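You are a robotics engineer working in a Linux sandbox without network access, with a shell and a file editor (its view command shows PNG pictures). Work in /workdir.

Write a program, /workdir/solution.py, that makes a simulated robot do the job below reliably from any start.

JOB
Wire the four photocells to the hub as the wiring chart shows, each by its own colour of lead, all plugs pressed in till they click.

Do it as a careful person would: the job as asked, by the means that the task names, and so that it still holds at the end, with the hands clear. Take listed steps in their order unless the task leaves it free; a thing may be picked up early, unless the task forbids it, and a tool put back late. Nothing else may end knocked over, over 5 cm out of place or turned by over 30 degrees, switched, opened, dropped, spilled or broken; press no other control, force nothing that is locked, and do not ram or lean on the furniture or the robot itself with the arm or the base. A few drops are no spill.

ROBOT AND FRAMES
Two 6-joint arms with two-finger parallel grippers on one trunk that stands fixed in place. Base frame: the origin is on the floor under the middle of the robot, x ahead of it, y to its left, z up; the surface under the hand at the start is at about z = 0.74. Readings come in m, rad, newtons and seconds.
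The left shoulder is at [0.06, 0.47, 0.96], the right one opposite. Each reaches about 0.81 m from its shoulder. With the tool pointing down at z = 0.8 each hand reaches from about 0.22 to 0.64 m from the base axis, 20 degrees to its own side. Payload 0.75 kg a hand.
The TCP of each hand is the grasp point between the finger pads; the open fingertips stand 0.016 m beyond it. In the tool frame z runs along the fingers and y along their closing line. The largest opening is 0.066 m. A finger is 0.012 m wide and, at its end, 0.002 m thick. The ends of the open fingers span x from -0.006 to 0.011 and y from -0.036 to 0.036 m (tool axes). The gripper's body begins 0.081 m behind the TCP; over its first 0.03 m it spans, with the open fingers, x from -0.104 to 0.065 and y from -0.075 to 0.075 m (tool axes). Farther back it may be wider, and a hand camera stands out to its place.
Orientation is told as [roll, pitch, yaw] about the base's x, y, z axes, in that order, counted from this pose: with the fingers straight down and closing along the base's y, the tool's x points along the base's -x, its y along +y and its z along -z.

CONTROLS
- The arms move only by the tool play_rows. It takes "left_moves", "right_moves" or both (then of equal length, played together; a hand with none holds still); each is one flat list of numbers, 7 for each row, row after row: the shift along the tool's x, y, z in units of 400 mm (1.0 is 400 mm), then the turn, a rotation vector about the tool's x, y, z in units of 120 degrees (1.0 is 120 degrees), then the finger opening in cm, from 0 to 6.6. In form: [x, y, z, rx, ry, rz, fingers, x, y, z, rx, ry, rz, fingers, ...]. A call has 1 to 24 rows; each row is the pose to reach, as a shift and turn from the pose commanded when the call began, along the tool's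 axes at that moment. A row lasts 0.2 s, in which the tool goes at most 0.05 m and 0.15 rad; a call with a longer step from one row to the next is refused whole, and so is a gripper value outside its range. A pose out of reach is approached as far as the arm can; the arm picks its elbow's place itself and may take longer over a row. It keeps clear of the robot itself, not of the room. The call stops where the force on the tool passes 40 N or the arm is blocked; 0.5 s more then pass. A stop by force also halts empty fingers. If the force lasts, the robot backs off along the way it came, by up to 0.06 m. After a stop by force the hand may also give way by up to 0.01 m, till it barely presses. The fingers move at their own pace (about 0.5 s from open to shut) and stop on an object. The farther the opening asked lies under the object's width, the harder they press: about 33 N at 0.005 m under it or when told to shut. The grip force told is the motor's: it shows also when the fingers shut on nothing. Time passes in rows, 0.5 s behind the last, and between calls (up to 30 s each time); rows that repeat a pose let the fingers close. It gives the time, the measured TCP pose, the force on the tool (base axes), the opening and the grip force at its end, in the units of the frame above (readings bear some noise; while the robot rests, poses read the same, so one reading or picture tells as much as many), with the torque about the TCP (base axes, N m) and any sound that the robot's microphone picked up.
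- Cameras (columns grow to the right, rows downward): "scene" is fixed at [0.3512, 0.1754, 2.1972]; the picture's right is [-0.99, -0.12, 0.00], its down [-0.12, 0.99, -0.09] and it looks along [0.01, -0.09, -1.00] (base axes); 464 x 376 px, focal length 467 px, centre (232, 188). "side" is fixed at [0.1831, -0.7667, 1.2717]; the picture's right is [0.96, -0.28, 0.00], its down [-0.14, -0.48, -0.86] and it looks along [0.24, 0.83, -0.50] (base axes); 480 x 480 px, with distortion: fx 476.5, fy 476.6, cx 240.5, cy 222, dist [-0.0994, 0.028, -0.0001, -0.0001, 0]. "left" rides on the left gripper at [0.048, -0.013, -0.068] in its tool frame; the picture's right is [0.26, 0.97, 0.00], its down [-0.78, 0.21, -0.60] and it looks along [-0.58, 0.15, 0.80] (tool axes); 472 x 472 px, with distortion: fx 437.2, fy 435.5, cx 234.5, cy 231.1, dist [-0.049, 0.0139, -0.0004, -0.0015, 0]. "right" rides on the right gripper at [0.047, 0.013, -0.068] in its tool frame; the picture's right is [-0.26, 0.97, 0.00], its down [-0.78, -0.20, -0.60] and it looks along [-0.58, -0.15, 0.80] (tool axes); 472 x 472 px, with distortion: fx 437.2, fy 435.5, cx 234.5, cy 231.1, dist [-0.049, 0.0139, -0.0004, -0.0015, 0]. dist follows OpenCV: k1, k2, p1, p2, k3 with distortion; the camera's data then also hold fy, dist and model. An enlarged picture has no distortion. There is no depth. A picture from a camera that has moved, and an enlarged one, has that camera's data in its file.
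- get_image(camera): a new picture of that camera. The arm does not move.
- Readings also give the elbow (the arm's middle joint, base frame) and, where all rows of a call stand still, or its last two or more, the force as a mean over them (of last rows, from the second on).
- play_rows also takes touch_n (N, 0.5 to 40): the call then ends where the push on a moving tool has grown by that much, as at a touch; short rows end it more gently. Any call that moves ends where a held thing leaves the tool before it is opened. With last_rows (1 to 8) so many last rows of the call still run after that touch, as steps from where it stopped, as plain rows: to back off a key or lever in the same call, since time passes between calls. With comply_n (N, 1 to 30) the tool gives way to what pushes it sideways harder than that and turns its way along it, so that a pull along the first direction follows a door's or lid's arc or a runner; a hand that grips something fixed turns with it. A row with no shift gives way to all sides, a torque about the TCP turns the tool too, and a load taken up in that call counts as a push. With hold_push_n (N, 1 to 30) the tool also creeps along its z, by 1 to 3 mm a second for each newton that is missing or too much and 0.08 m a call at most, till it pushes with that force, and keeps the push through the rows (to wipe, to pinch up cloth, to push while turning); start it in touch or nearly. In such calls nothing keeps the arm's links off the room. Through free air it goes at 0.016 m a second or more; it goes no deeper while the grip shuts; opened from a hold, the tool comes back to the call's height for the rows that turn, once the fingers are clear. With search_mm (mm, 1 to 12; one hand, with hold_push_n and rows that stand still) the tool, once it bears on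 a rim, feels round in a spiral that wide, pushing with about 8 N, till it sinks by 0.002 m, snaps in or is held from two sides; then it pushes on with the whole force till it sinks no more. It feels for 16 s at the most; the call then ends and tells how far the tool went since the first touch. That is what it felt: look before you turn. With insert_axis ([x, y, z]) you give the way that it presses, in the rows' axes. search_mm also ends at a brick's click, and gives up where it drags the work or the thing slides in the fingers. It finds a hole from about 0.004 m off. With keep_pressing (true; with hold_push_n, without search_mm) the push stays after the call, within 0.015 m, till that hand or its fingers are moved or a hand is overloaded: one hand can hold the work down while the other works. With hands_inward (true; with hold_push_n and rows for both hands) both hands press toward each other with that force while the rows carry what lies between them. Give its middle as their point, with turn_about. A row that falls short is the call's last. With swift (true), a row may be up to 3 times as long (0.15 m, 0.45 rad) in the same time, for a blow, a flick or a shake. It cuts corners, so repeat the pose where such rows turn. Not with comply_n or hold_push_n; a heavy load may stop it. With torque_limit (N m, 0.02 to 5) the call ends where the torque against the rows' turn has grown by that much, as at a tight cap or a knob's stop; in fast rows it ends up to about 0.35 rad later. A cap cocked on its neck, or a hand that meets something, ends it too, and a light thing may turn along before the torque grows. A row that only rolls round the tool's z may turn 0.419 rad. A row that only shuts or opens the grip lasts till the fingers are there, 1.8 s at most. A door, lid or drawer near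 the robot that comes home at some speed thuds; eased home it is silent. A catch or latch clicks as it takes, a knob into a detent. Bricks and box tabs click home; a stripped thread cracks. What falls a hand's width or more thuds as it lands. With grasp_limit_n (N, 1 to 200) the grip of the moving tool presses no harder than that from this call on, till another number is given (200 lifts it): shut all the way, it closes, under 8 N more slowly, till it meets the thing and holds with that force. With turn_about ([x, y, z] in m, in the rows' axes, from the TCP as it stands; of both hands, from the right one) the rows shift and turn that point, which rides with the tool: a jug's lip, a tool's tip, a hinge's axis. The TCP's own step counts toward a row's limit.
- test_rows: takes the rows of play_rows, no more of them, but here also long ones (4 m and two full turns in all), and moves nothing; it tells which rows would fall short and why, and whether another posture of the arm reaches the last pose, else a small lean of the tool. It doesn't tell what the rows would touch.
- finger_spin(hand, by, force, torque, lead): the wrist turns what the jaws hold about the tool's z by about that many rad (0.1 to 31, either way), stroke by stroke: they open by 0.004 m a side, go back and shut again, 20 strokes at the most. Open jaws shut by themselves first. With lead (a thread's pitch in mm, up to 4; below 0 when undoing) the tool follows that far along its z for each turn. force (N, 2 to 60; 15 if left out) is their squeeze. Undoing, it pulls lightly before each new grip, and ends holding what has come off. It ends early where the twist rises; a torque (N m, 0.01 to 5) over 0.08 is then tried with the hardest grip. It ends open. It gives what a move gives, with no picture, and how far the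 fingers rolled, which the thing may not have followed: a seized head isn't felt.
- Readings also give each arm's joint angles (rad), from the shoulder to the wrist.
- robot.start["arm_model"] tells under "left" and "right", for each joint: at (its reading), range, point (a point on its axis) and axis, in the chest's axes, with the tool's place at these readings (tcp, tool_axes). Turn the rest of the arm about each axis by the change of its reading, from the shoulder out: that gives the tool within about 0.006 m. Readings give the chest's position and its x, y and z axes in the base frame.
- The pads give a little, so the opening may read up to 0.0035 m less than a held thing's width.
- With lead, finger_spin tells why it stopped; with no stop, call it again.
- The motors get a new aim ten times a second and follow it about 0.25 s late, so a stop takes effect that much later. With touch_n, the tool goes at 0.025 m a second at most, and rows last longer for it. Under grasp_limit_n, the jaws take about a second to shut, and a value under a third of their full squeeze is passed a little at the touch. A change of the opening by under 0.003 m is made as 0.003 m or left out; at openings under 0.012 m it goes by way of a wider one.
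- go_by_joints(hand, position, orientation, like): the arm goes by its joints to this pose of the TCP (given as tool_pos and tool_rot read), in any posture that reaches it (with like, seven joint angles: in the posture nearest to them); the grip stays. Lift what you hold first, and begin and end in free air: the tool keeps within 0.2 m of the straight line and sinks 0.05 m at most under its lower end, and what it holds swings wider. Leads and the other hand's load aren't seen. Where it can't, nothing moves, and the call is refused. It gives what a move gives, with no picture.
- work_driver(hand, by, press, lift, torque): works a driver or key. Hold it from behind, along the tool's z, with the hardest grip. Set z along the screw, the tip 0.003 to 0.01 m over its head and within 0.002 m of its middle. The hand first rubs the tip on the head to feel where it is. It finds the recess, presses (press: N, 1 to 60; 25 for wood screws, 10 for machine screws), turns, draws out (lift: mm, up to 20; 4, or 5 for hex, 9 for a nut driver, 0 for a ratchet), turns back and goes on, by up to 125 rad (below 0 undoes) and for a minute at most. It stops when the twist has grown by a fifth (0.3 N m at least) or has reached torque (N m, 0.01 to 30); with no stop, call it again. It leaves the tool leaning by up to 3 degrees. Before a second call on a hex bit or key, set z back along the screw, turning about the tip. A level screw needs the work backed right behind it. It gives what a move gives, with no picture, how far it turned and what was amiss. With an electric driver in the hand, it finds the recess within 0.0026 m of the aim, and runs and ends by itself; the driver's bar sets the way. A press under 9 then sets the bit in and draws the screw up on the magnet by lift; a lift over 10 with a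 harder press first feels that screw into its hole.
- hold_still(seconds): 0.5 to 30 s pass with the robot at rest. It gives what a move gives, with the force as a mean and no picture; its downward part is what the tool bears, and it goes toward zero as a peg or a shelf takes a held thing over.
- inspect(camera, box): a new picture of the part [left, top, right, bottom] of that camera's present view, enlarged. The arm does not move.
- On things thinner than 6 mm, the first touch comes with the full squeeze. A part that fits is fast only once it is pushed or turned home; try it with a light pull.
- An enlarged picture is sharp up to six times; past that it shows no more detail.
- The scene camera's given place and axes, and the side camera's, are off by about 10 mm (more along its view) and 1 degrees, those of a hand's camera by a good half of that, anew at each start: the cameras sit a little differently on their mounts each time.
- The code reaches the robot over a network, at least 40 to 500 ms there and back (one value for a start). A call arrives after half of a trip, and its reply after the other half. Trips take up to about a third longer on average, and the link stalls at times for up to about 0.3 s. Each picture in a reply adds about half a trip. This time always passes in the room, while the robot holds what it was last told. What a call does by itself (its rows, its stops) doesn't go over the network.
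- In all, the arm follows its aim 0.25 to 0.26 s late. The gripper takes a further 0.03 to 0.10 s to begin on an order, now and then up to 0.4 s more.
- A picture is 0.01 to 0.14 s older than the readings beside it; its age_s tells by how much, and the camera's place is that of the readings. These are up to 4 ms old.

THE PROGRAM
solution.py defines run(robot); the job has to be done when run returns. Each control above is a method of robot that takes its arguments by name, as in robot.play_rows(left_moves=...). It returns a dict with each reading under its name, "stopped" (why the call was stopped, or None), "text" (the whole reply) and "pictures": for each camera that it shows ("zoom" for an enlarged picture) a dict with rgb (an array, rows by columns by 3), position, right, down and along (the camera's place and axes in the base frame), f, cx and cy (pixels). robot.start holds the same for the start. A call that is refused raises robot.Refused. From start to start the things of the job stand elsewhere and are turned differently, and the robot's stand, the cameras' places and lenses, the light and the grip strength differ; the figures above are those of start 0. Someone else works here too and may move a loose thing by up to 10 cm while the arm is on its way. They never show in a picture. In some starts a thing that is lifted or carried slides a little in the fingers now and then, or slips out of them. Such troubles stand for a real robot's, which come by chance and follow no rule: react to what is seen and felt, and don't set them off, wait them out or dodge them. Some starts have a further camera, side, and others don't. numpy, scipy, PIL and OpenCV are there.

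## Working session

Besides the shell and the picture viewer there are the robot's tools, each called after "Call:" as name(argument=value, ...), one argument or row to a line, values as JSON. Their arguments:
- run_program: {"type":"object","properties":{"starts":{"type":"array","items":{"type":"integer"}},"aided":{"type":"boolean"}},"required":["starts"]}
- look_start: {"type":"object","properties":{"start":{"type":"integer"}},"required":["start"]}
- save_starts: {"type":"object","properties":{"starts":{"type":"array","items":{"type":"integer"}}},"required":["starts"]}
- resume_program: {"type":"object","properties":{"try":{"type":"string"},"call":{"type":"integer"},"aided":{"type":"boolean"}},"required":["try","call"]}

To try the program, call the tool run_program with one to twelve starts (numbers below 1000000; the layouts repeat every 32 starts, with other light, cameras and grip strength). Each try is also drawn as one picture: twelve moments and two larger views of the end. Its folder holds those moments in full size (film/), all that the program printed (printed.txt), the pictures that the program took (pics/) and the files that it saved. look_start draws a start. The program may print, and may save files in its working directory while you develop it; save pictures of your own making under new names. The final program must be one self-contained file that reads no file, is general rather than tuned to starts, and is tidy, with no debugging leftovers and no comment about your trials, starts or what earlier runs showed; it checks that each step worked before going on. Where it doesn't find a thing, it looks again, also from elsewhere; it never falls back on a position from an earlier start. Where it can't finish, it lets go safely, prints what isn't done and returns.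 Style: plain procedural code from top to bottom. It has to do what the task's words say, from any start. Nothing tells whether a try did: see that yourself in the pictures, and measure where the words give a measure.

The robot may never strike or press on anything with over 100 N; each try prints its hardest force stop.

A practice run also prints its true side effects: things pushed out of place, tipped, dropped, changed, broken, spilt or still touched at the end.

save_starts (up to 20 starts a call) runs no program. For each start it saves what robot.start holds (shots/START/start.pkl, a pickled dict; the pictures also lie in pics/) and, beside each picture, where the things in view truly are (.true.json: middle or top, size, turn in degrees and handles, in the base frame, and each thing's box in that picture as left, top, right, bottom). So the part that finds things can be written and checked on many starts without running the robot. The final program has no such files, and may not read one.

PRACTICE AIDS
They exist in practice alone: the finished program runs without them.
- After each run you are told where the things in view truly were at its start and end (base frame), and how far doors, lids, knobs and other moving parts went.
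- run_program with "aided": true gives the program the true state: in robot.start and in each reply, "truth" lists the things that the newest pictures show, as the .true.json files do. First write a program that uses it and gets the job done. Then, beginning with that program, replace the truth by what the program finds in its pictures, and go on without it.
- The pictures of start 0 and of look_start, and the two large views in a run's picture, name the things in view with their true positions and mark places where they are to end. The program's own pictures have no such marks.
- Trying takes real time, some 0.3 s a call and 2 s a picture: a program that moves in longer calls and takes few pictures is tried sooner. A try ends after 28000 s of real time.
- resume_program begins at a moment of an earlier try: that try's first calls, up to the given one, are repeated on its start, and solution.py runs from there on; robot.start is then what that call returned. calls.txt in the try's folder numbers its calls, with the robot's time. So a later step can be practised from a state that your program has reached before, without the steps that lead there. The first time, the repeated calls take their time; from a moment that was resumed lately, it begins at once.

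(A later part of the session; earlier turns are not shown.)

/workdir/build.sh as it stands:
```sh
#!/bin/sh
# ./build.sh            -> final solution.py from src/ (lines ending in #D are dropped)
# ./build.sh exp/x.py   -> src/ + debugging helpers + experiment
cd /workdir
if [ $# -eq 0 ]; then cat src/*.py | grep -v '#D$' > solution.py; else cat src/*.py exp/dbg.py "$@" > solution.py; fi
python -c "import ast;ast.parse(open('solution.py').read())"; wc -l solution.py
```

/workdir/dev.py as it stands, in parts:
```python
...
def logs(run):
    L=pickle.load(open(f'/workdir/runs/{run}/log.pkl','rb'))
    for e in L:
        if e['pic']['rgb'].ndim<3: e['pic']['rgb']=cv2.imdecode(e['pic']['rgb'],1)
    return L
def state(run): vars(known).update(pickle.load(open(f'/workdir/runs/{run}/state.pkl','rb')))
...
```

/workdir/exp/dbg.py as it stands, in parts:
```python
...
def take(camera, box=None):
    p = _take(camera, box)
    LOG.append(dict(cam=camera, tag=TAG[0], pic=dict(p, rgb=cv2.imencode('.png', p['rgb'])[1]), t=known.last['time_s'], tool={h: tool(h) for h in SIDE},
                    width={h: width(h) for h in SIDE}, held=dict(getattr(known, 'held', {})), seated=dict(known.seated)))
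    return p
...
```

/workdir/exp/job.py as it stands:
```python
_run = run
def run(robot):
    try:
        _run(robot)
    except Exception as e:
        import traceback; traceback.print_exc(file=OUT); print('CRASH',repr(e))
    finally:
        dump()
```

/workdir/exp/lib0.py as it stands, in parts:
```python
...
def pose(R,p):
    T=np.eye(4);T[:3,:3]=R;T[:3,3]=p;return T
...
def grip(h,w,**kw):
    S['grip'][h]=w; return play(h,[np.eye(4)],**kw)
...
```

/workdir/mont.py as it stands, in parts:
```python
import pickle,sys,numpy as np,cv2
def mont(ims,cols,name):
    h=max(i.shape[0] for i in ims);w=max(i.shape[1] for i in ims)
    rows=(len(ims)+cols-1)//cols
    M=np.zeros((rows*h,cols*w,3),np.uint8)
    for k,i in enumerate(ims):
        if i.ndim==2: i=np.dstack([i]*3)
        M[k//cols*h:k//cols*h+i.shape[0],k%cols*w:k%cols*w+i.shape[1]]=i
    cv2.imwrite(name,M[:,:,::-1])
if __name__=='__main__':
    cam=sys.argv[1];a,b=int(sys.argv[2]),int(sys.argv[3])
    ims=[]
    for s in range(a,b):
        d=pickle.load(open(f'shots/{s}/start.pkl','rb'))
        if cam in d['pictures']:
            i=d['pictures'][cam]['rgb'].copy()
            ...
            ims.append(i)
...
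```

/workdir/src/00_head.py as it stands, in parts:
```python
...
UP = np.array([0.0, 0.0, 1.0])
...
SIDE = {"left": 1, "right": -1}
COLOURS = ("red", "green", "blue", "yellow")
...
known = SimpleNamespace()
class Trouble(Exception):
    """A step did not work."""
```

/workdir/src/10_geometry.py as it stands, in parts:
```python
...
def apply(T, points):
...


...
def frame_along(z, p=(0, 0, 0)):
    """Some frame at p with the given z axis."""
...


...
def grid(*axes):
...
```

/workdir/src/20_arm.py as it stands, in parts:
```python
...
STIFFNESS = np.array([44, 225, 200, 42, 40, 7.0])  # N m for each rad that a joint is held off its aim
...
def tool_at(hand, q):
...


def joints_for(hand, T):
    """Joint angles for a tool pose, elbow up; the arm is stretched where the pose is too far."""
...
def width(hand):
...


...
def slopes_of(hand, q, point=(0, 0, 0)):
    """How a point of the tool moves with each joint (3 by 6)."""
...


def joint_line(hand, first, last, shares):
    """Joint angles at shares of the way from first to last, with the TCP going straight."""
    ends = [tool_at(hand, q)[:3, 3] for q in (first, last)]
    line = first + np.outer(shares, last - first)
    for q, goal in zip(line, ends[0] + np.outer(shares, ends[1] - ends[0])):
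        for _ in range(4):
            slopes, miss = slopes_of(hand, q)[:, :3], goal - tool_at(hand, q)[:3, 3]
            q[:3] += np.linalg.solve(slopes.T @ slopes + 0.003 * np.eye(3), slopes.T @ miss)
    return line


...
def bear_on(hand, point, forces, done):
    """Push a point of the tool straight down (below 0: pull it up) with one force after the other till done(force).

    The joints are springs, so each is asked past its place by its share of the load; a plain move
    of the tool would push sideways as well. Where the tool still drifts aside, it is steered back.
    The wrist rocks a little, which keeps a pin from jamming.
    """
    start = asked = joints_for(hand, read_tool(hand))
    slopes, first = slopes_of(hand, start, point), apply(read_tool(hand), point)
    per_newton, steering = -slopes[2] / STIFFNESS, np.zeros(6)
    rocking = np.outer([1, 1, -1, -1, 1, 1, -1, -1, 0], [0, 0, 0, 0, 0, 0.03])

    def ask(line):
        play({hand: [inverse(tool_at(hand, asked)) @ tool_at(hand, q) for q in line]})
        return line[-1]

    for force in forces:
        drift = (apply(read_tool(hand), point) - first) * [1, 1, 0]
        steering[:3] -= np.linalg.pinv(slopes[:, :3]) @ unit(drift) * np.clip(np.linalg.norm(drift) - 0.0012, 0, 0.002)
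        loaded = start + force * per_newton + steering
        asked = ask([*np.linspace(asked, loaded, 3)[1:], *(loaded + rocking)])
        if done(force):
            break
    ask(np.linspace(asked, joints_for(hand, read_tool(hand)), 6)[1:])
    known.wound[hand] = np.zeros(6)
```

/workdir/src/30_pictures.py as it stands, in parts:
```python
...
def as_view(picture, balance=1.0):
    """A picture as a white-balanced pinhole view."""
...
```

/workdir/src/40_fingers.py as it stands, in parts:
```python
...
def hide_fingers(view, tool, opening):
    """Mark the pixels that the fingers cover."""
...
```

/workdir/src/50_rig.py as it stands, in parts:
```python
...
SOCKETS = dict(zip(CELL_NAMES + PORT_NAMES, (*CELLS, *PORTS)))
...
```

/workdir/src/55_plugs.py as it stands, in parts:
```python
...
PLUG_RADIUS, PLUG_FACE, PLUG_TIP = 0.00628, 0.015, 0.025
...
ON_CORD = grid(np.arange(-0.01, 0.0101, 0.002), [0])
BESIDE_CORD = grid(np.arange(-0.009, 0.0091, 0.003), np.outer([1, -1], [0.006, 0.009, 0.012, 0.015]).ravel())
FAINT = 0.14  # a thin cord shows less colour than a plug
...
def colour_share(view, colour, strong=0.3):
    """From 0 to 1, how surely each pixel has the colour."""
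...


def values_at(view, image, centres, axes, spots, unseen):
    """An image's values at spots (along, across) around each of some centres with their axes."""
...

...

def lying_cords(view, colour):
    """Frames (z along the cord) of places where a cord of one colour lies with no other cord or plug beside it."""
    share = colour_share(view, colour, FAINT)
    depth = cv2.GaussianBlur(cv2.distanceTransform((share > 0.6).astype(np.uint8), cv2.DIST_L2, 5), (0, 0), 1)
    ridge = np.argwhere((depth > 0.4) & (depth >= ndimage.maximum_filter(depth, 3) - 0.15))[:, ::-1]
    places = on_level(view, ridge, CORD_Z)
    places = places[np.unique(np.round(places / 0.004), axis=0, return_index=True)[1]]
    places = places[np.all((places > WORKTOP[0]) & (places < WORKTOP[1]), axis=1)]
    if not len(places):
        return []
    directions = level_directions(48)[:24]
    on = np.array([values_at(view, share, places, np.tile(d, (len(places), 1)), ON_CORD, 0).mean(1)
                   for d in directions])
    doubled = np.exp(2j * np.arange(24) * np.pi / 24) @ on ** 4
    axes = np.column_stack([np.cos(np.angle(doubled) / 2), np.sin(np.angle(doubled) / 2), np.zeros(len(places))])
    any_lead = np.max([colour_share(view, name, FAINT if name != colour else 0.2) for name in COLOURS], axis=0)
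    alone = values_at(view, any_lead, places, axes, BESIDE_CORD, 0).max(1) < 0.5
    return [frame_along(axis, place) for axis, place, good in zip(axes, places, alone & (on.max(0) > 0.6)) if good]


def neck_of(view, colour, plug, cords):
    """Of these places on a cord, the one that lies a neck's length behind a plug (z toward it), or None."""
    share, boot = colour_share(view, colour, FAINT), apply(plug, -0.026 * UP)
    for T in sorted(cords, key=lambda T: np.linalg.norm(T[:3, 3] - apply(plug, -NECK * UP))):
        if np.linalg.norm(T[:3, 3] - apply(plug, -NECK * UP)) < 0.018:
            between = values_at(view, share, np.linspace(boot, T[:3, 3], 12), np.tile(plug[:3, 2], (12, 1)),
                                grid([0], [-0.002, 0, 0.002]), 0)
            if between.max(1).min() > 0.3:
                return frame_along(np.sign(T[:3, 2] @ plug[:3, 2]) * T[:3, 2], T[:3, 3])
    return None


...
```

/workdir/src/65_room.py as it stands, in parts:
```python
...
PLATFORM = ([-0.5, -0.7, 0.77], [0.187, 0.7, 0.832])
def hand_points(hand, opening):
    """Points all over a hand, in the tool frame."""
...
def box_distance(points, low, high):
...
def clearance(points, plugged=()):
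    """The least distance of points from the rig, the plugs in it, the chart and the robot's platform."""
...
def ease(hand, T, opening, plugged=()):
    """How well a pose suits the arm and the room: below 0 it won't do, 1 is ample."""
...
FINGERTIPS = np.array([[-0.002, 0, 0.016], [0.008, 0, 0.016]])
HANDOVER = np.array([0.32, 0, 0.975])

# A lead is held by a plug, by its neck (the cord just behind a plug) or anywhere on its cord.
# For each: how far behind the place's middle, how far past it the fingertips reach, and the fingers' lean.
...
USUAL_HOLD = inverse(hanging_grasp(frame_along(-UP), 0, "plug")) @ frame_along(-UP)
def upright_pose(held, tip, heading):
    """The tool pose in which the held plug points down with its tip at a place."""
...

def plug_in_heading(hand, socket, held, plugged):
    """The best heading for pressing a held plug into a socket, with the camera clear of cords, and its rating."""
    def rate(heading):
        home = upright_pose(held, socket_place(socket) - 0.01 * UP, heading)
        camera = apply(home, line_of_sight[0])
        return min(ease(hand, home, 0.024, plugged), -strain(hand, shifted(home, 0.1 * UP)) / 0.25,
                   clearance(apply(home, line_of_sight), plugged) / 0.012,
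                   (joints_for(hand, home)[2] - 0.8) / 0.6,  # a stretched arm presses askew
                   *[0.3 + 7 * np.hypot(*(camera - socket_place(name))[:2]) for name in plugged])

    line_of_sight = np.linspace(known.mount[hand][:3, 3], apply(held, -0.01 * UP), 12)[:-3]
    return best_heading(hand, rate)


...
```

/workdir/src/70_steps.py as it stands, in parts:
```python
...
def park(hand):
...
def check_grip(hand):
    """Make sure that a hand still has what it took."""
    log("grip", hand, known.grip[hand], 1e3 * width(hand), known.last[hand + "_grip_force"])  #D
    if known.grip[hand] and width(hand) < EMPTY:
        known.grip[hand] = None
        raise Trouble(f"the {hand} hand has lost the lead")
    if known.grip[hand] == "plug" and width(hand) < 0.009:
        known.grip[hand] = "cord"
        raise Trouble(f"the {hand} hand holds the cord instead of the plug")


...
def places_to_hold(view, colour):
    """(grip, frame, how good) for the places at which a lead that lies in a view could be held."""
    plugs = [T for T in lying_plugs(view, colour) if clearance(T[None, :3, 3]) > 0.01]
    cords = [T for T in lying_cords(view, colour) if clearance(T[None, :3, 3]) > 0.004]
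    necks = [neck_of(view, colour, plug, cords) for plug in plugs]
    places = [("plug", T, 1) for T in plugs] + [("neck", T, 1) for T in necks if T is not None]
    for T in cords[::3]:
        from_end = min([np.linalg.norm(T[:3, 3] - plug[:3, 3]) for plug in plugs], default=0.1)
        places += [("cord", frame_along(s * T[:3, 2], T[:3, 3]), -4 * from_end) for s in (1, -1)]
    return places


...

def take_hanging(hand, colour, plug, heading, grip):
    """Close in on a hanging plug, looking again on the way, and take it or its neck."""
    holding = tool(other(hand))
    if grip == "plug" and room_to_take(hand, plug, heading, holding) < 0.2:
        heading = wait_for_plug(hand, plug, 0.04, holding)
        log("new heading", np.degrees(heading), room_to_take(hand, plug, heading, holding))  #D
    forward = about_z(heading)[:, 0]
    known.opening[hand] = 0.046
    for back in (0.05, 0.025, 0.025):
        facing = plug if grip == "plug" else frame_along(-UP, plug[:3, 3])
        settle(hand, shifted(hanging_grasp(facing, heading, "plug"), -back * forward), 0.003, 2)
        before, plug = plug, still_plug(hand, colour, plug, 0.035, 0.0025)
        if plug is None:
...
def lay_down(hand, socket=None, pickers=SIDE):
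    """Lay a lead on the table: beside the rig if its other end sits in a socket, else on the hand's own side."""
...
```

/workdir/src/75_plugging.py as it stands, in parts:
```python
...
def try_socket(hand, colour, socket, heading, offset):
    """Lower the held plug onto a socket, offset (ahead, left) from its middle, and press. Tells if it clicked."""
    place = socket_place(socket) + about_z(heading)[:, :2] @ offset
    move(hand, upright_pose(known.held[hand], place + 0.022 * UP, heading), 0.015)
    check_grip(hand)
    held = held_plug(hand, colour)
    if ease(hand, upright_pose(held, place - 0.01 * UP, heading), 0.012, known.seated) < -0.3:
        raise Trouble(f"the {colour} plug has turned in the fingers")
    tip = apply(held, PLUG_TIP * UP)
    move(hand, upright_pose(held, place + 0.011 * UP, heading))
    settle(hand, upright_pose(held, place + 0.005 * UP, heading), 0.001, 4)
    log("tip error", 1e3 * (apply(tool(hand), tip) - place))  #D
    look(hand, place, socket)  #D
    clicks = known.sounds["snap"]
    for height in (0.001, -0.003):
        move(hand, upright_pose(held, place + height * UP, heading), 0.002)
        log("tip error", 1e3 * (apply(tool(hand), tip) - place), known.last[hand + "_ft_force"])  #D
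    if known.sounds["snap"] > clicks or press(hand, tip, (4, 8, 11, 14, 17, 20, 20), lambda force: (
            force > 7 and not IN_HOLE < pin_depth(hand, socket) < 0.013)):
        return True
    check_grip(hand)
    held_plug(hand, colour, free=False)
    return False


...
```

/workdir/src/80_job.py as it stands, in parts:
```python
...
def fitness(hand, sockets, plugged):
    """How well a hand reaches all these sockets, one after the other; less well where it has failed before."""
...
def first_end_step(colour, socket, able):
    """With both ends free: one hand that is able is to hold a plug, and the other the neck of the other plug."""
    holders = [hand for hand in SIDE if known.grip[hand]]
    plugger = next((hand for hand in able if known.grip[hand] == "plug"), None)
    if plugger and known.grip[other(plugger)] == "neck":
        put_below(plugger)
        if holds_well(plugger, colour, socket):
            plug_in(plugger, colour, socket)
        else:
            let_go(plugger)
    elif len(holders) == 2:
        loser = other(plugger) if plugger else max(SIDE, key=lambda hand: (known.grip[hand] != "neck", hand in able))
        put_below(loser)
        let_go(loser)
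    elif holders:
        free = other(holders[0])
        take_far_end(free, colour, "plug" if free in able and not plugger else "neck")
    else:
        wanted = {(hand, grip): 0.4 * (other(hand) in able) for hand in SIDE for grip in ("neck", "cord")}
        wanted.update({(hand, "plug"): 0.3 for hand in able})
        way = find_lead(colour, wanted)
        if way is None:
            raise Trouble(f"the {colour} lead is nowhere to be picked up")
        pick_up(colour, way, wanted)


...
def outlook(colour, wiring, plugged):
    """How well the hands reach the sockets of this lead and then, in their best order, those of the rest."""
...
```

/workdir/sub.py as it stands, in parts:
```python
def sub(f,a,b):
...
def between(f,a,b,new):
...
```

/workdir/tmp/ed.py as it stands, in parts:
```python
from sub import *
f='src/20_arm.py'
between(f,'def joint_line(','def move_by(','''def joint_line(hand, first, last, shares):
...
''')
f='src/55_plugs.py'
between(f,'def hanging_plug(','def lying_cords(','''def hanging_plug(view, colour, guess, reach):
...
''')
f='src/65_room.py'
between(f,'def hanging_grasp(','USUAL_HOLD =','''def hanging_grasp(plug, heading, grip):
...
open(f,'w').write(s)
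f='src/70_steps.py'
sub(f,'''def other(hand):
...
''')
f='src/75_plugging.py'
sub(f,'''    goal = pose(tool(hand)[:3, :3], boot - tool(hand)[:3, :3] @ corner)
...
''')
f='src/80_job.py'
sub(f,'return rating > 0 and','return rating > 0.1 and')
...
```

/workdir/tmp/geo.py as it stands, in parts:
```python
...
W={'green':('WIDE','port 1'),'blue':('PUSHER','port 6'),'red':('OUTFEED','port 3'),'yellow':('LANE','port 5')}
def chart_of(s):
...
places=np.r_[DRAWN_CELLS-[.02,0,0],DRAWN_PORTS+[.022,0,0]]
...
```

```bash
cd /workdir && cat > tmp/dbl.py <<'E'
exec(open('/workdir/dev.py').read())
def allviews(run):
    state(run); out=[]
    for e in logs(run):
        if e['tag']=='table':
            v=as_view(e['pic'],known.balance['scene']); v['pose']=known.scene_error@v['pose']; out.append(('scene',v))
        elif e['tag'].startswith('hand '):
            h=e['cam']; v=as_view(e['pic'],known.balance[h]); v['pose']=e['tool'][h]@known.mount[h]; hide_fingers(v,e['tool'][h],e['width'][h]); out.append((e['tag'],v))
    return out
if __name__=='__main__':
  for s in (6,10,11,19,30,31):
    res={}
    for tag,v in allviews(f'038_start{s}'):
        for c in COLOURS:
            if tag!='scene' and c not in tag: continue
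            C=[T for T in lying_cords(v,c) if clearance(T[None,:3,3])>0.02 and (tag=='scene' or np.linalg.norm(T[:3,3]-v['pose'][:3,3])<0.25)]
            if not C: continue
            P=np.array([T[:3,3] for T in C]);A=np.array([T[:3,2] for T in C])
            w=values_at(v,colour_share(v,c,FAINT),P,A,grid([-0.004,0,0.004],np.arange(-0.007,0.0071,0.0005)),0).mean(1)*14.5
            res.setdefault((tag[:4],c),[]).extend(w)
    print(s,' '.join(f'{k[0][0]}{k[1][0]}:{np.percentile(w,50):.1f}/{np.percentile(w,95):.1f}' for k,w in sorted(res.items())))
E
PYTHONPATH=$PYTHONPATH:. python tmp/dbl.py
```

```text
6 hb:5.8/6.3 hg:5.0/5.6 hr:5.5/5.8 hy:5.2/5.5 sb:8.1/8.6 sg:5.5/6.4 sr:6.9/7.7 sy:6.1/7.3
10 hb:5.6/6.1 hg:4.9/5.4 hr:5.4/5.6 hy:5.1/5.5 sb:7.6/8.5 sg:5.1/5.5 sr:7.1/7.7 sy:6.2/6.9
11 hb:6.0/6.5 hg:4.7/5.1 hr:5.7/6.1 hy:5.3/5.8 sb:6.9/7.7 sg:5.4/6.5 sr:7.3/8.5 sy:6.5/7.1
19 hb:5.9/7.0 hr:5.7/6.0 hy:5.4/5.9 sb:7.7/8.8 sg:5.8/8.5 sr:7.0/9.2 sy:6.9/10.4
30 hb:5.9/6.2 hg:4.9/5.1 hr:5.5/6.2 hy:5.4/5.9 sb:7.5/8.1 sg:5.5/6.1 sr:7.3/7.8 sy:6.5/6.9
31 hb:5.6/6.0 hg:4.9/5.4 hr:5.6/5.8 hy:5.4/5.7 sb:7.2/7.5 sg:5.5/7.1 sr:7.4/8.6 sy:6.5/7.3
```

```bash
cd /workdir && for s in 30 31; do grep -E "^[0-9]+ grip .* (neck|cord)" runs/037_start$s/trace.txt | awk '$1>610{printf "%s:%s%s ", $1, substr($4,1,1), $5}' | tr ' ' '\n' | awk -F: '$2!=p{printf "%s ", $0} {p=$2}'; echo; done; grep -hE "^[0-9]+ grip " runs/029_*/trace.txt runs/036_*/trace.txt runs/037_*/trace.txt | awk '$4!="None"{printf "%s %.1f\n", $4, $5}' | sort -k1,1 -k2n | uniq -c | awk '{printf "%s %s:%s, ", substr($2,1,1),$3,$1}'
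```

```text
651:n2.2 771:n2.8 1007:c2.8 1209:n2.8 1426:c2.0 1430:c1.8 1508:n2.0 
629:n2.9 835:n2.6 1042:c1.9 1126:n2.2 
c 1.7:4, c 1.8:16, c 1.9:12, c 2.0:5, c 2.3:1, c 2.4:13, c 2.6:1, c 2.8:42, c 11.6:3, n 0.0:1, n 0.5:11, n 0.8:1, n 1.0:24, n 1.1:18, n 1.2:18, n 1.3:14, n 1.5:17, n 1.6:57, n 1.7:104, n 1.8:109, n 1.9:309, n 2.0:255, n 2.1:58, n 2.2:208, n 2.3:310, n 2.4:362, n 2.5:25, n 2.6:107, n 2.7:26, n 2.8:84, n 2.9:46, n 3.0:34, p 0.0:1, p 9.2:1, p 11.0:2, p 11.2:65, p 11.3:54, p 11.4:120, p 11.5:170, p 11.6:352, p 11.7:95, p 11.8:97, p 11.9:1, p 12.2:1, p 13.2:1, 
```

```bash
cd /workdir && cat sub.py && cat > tmp/ed6.py <<'E'
from sub import *
sub('src/55_plugs.py','''BESIDE_CORD = grid(''','''ACROSS_CORD = grid([-0.006, 0, 0.006], np.linspace(-0.007, 0.007, 29))
BESIDE_PLUG = grid(np.arange(-0.016, 0.0081, 0.003), np.outer([1, -1], [0.0105, 0.013, 0.0155]).ravel())
BESIDE_CORD = grid(''')
sub('src/55_plugs.py','''def lying_cords(view, colour):
    """Frames (z along the cord) of places where a cord of one colour lies with no other cord or plug beside it."""''',
'''def uncrowded(view, colour, places, axes, spots):
    """For places on a lead, whether the spots beside them are free of all leads."""
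    any_lead = np.max([colour_share(view, name, FAINT if name != colour else 0.2) for name in COLOURS], axis=0)
    return values_at(view, any_lead, places, axes, spots, 0).max(1) < 0.5


def lying_cords(view, colour):
    """Frames (z along the cord) of places where a single strand of one colour lies with nothing beside it."""''')
between('src/55_plugs.py','''    any_lead = np.max([colour_share(view, name, FAINT if name != colour else 0.2) for name in COLOURS], axis=0)
    alone''','''

def neck_of''','''    breadth = 0.0145 * values_at(view, share, places, axes, ACROSS_CORD, 0).mean(1)
    blur = 2.2 * np.linalg.norm(places - view["pose"][:3, 3], axis=1) / view["f"]
    good = (on.max(0) > 0.6) & (breadth < 0.0065 + blur) & uncrowded(view, colour, places, axes, BESIDE_CORD)
    return [frame_along(axis, place) for axis, place in zip(axes[good], places[good])]
''')
sub('src/70_steps.py','''    places = [("plug", T, 1) for T in plugs] + [("neck", T, 1) for T in necks if T is not None]
''','''    places = [("plug", T, 1 if uncrowded(view, colour, T[None, :3, 3], T[None, :3, 2], BESIDE_PLUG)[0] else -1)
              for T in plugs] + [("neck", T, 1) for T in necks if T is not None]
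''')
sub('src/70_steps.py','''    if known.grip[hand] == "plug" and width(hand) < 0.009:''','''    if known.grip[hand] and width(hand) > 0.0145:
        known.grip[hand] = None
        raise Trouble(f"the {hand} hand has caught more than one lead's end")
    if known.grip[hand] == "plug" and width(hand) < 0.009:''')
sub('src/70_steps.py','''            take_hanging(hand, colour, plug, heading, grip)
            return
    raise Trouble''','''            take_hanging(hand, colour, plug, heading, grip)
            return
    park(hand)
    lay_down(holder)
    raise Trouble''')
sub('src/80_job.py','''        wanted.update({(hand, "plug"): 0.3 for hand in able})
''','''        wanted.update({(hand, "plug"): 0.6 * (hand in able) - 0.3 + 0.8 * (known.troubles > 0) for hand in SIDE})
''')
sub('src/20_arm.py','''def joint_line(''','''def per_newton(hand, q, point):
    """How far each joint is to be asked past its place for a point of the tool to push down with one newton."""
    return -slopes_of(hand, q, point)[2] / STIFFNESS


def joint_line(''')
sub('src/20_arm.py','''    per_newton, steering = -slopes[2] / STIFFNESS, np.zeros(6)
''','''    load, steering = per_newton(hand, start, point), np.zeros(6)
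''')
sub('src/20_arm.py','force * per_newton + steering','force * load + steering')
sub('src/65_room.py','''def plug_in_heading(''','''def room_to_press(hand, held, home, opening, plugged):
    """How well a pose suits pressing the held plug home (as ease tells).

    To press, the arm is asked well past that pose, and it won't be asked into the robot's own platform.
    """
    q = joints_for(hand, home) - known.offsets[hand]
    asked = tool_at(hand, q + PRESSES[-1] * per_newton(hand, q, apply(held, PLUG_TIP * UP)))
    return min(ease(hand, home, opening, plugged),
               0.5 + box_distance(apply(asked, hand_points(hand, opening)), *PLATFORM) / 0.025)


def plug_in_heading(''')
sub('src/65_room.py','''        return min(ease(hand, home, 0.024, plugged), -strain''','''        return min(room_to_press(hand, held, home, 0.024, plugged), -strain''')
sub('src/65_room.py','''HANDOVER = np.array([0.32, 0, 0.975])
''','''HANDOVER = np.array([0.32, 0, 0.975])
PRESSES = (4, 8, 11, 14, 17, 20, 22, 24, 26)  # newtons; under more, a plug slides in the fingers
''')
sub('src/75_plugging.py','''    if ease(hand, upright_pose(held, place - 0.01 * UP, heading), 0.012, known.seated) < -0.3:''','''    if room_to_press(hand, held, upright_pose(held, place - 0.01 * UP, heading), 0.012, known.seated) < -0.3:''')
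sub('src/75_plugging.py','(4, 8, 11, 14, 17, 20, 20)','PRESSES')
E
PYTHONPATH=$PYTHONPATH:. python tmp/ed6.py && sed -n '/^def uncrowded/,/^def neck_of/p' src/55_plugs.py; cat tmp/geo.py | head -30
```

```text
def sub(f,a,b):
    s=open(f).read(); assert s.count(a)==1,(f,a,s.count(a)); open(f,'w').write(s.replace(a,b))
def between(f,a,b,new):
    s=open(f).read(); i=s.index(a); j=s.index(b,i) if b else len(s); open(f,'w').write(s[:i]+new+s[j:])
def uncrowded(view, colour, places, axes, spots):
    """For places on a lead, whether the spots beside them are free of all leads."""
    any_lead = np.max([colour_share(view, name, FAINT if name != colour else 0.2) for name in COLOURS], axis=0)
    return values_at(view, any_lead, places, axes, spots, 0).max(1) < 0.5


def lying_cords(view, colour):
    """Frames (z along the cord) of places where a single strand of one colour lies with nothing beside it."""
    share = colour_share(view, colour, FAINT)
    depth = cv2.GaussianBlur(cv2.distanceTransform((share > 0.6).astype(np.uint8), cv2.DIST_L2, 5), (0, 0), 1)
    ridge = np.argwhere((depth > 0.4) & (depth >= ndimage.maximum_filter(depth, 3) - 0.15))[:, ::-1]
    places = on_level(view, ridge, CORD_Z)
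    places = places[np.unique(np.round(places / 0.004), axis=0, return_index=True)[1]]
    places = places[np.all((places > WORKTOP[0]) & (places < WORKTOP[1]), axis=1)]
    if not len(places):
        return []
    directions = level_directions(48)[:24]
    on = np.array([values_at(view, share, places, np.tile(d, (len(places), 1)), ON_CORD, 0).mean(1)
                   for d in directions])
    doubled = np.exp(2j * np.arange(24) * np.pi / 24) @ on ** 4
    axes = np.column_stack([np.cos(np.angle(doubled) / 2), np.sin(np.angle(doubled) / 2), np.zeros(len(places))])
    breadth = 0.0145 * values_at(view, share, places, axes, ACROSS_CORD, 0).mean(1)
    blur = 2.2 * np.linalg.norm(places - view["pose"][:3, 3], axis=1) / view["f"]
    good = (on.max(0) > 0.6) & (breadth < 0.0065 + blur) & uncrowded(view, colour, places, axes, BESIDE_CORD)
    return [frame_along(axis, place) for axis, place in zip(axes[good], places[good])]


def neck_of(view, colour, plug, cords):
exec(open('dev.py').read())
state('029_start17'); rigs=pickle.load(open('tmp/rigs.pkl','rb')); chart17=known.chart.copy(); known.failures=Counter()
W={'green':('WIDE','port 1'),'blue':('PUSHER','port 6'),'red':('OUTFEED','port 3'),'yellow':('LANE','port 5')}
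def chart_of(s):
    import glob
    ts=[json.load(open(f)) for f in glob.glob(f'shots/{s}/pics/*.true.json')]; t=[x for t in ts for x in (t if isinstance(t,list) else t['things']) if 'chart' in x['name']]
    if not t: return pose(CHART_LEAN,np.array([rigs[s][0]+.2,rigs[s][1],0.741]))
    t=t[0]
    R=about_z(np.radians(t['yaw']+90)); return pose(R@CHART_LEAN,np.array([*t['centre'][:2],0.741])-R@[0.1,0,0])
places=np.r_[DRAWN_CELLS-[.02,0,0],DRAWN_PORTS+[.022,0,0]]
seen=set()
for s in range(32):
    known.rig=pose(p=rigs[s]); C=chart_of(s); known.chart=None; got=np.zeros(10,bool); known.opening={h:OPEN for h in SIDE}; worst=1
    for n,(hand,sideways) in enumerate([(hand,y) for y in (0,0.12,-0.12,0.24,-0.24) for hand in SIDE]):
        middle = apply(known.rig, [0.3, 0, 0]) if known.chart is None else apply(known.chart, [0.15, 0, 0])
        place = apply(known.rig, [-0.1, 0, 0.15]) + [0, 0.3 * (middle[1] - known.rig[1, 3]), 0]
        heading = np.arctan2(middle[1] + sideways - place[1], middle[0] - place[0])
        T=pose(aim(heading - 0.15 * SIDE[hand], 0.95), place); 
        if ease(hand,T,OPEN)<0: continue
        v=dict(known.lens[hand],pose=T@known.mount[hand]); hide_fingers(v,T,OPEN)
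        got|=in_view(v,project(v,apply(C,places)),10); known.chart=C
        if got[[0,1,2,3,4,6,8,9]].all(): break
    key=tuple(np.round(rigs[s][:2]/0.05*2)); out=f'{s} rig {rigs[s][:2].round(2)} views {n+1} ease {worst:.2f} '
    if key not in seen:
        seen.add(key); known.seated={}; known.opening={'left':0.024,'right':0.024}
        for c,socks in W.items():
            r={h:fitness(h,socks,known.seated) for h in SIDE}; able=[h for h in SIDE if r[h]>=min(.35,max(r.values()))]; out+=f'| {c[0]} '
            for h in able:
                hd=[plug_in_heading(h,k,USUAL_HOLD,[*known.seated,*socks[:i]])[0] for i,k in enumerate(socks)]
                P=upright_pose(USUAL_HOLD,socket_place(socks[0])+0.022*UP,hd[0]); known.held={h:USUAL_HOLD}; E=escort_pose(other(h),P,0.6)
```

```bash
cd /workdir && cat > tmp/geo5.py <<'E'
exec(open('tmp/geo.py').read().split('seen=set()')[0])
import sys
seen=set()
for s in map(int,sys.argv[1:]) if sys.argv[1:] else range(32):
    key=tuple(np.round(rigs[s][:2]/0.05+[0,.4]))
    if key in seen: continue
    seen.add(key)
    if glob.glob(f'runs/037_start{s}/state.pkl'): state(f'037_start{s}'); known.failures=Counter()
    else: state('029_start17'); known.rig=pose(p=rigs[s]); known.chart=chart_of(s); known.failures=Counter()
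    known.seated={}; left=list(COLOURS); out=f'{s} {rigs[s][:2].round(2)}'; t=time.time()
    while left:
        c=max(left,key=lambda c: outlook(c,W,known.seated)-0.6*abs(SOCKETS[W[c][0]][1])); left.remove(c)
        r,h=max((fitness(h,W[c],known.seated),h) for h in SIDE)
        hd=[plug_in_heading(h,k,USUAL_HOLD,[*known.seated,*W[c][:i]]) for i,k in enumerate(W[c])]
        out+=f' | {c[0]} {h[0]} '+' '.join(f'{np.degrees(a):.0f}:{b:.2f}' for a,b in hd)
        known.seated.update({k:c for k in W[c]})
    print(out,f'{time.time()-t:.0f}s')
E
PYTHONPATH=$PYTHONPATH:. python tmp/geo5.py
```

```text
0 [0.4  0.08] | g l -5:0.76 -70:0.76 | b l -10:0.75 -20:0.68 | r r 75:0.74 30:0.68 | y l -65:0.71 -20:0.68 25s
1 [0.35 0.03] | g l -10:0.75 -20:0.68 | b l -15:0.74 -30:0.68 | r r 80:0.75 30:0.68 | y l -70:0.73 -30:0.67 27s
2 [0.36 0.13] | g l -5:0.76 -90:0.81 | r l -15:0.74 -15:0.68 | b l 0:0.76 -25:0.68 | y l -60:0.70 -25:0.68 26s
3 [0.4  0.03] | g l -10:0.75 -20:0.68 | b r 15:0.74 20:0.68 | r r 75:0.74 25:0.68 | y l -70:0.73 -25:0.68 27s
4 [ 0.3  -0.02] | r r 10:0.75 100:0.79 | y r 30:0.69 90:0.81 | g l -20:0.60 -85:0.80 | b r -5:0.61 90:0.79 27s
5 [ 0.35 -0.02] | g r 20:0.73 30:0.68 | b l -25:0.70 -30:0.68 | r r 75:0.74 25:0.68 | y l -75:0.74 -30:0.68 33s
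7 [ 0.4  -0.07] | b r 5:0.76 70:0.76 | y r 25:0.56 -15:0.68 | g r 10:0.75 25:0.68 | r r 65:0.71 20:0.68 29s
10 [ 0.45 -0.07] | g r 15:0.63 20:0.68 | b r 5:0.76 70:0.76 | r r 65:0.71 15:0.68 | y l -70:0.73 -40:0.27 23s
12 [ 0.35 -0.07] | g l -20:0.73 -25:0.68 | b r 10:0.75 85:0.80 | r r 65:0.71 25:0.68 | y l -80:0.75 -35:0.68 31s
16 [0.45 0.08] | g l 0:0.77 -70:0.76 | b l -10:0.73 -20:0.68 | r r 70:0.70 30:0.49 | y l -60:0.70 -15:0.68 28s
17 [0.4  0.13] | g l 0:0.77 -75:0.77 | r l -15:0.74 -15:0.68 | b l 0:0.76 -20:0.68 | y l -60:0.70 -20:0.68 33s
19 [0.3  0.08] | b l -15:0.74 -100:0.79 | y l -10:0.75 -95:0.80 | r l 0:0.57 -90:0.81 | g l -20:0.56 -100:0.76 30s
21 [ 0.4  -0.02] | g r 20:0.68 25:0.68 | b r 10:0.75 20:0.68 | r r 70:0.73 20:0.68 | y l -75:0.74 -25:0.68 28s
```

```bash
cd /workdir && PYTHONPATH=$PYTHONPATH:. python - <<'E'
from sub import *
sub('exp/dbg.py',"cv2.imencode('.png', p['rgb'])[1]","cv2.imencode('.jpg', p['rgb'], [cv2.IMWRITE_JPEG_QUALITY, 90, cv2.IMWRITE_JPEG_SAMPLING_FACTOR, cv2.IMWRITE_JPEG_SAMPLING_FACTOR_444])[1]")
E
cat > tmp/chk.py <<'E'
exec(open('/workdir/tmp/dbl.py').read().split("if __name__")[0])
for s in (6,10,11,19,30,31):
    out=[]
    V=allviews(f'038_start{s}')
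    for c in COLOURS:
        P=[p for t,v in V if t=='scene' for p in places_to_hold(v,c)]; H=[p for t,v in V if t=='hand '+c for p in places_to_hold(v,c)]
        f=lambda P:''.join(('P' if m>0 else 'p') if g=='plug' else 'N' if g=='neck' else '' for g,_,m in P)+str(sum(g=='cord' for g,_,_ in P)//2)
        out.append(f'{c[0]} {f(P)}/{f(H)}')
    print(s,out)
E
PYTHONPATH=$PYTHONPATH:. python tmp/chk.py; ./build.sh exp/job.py
```

```text
6 ['r PPpNNPPNN50/PPNN20', 'g PPNNPPNN54/PN13', 'b PPNNpp36/PPNN26', 'y PNPPNN107/PPNN41']
10 ['r PPNNPPNN44/PPN26', 'g PPNNPPNN76/PPNN45', 'b PPNNPPNN52/PPNN43', 'y PPPNN33/PPN26']
11 ['r PPppNNNPPNN61/PPNN27', 'g PPNNPPNN84/PPNN40', 'b PPNNp42/PPNN37', 'y PPNNPPNN55/PPNN27']
19 ['r PPppPNNNPPNN89/PPNN35', 'g PPPP53/0', 'b PPNNpppNN48/PPN38', 'y pPPNPPNN58/PPNN32']
30 ['r PPNNPPNN50/PPN22', 'g PPNNPPN67/PN36', 'b PPNN41/PPN38', 'y PPNNPPNN61/PPNN27']
31 ['r pPPpppNNNPPNN67/PPNN23', 'g PPNNPPNN99/PN19', 'b PPNNp54/PN34', 'y PPNNPPNN62/PN19']
1961 solution.py
```

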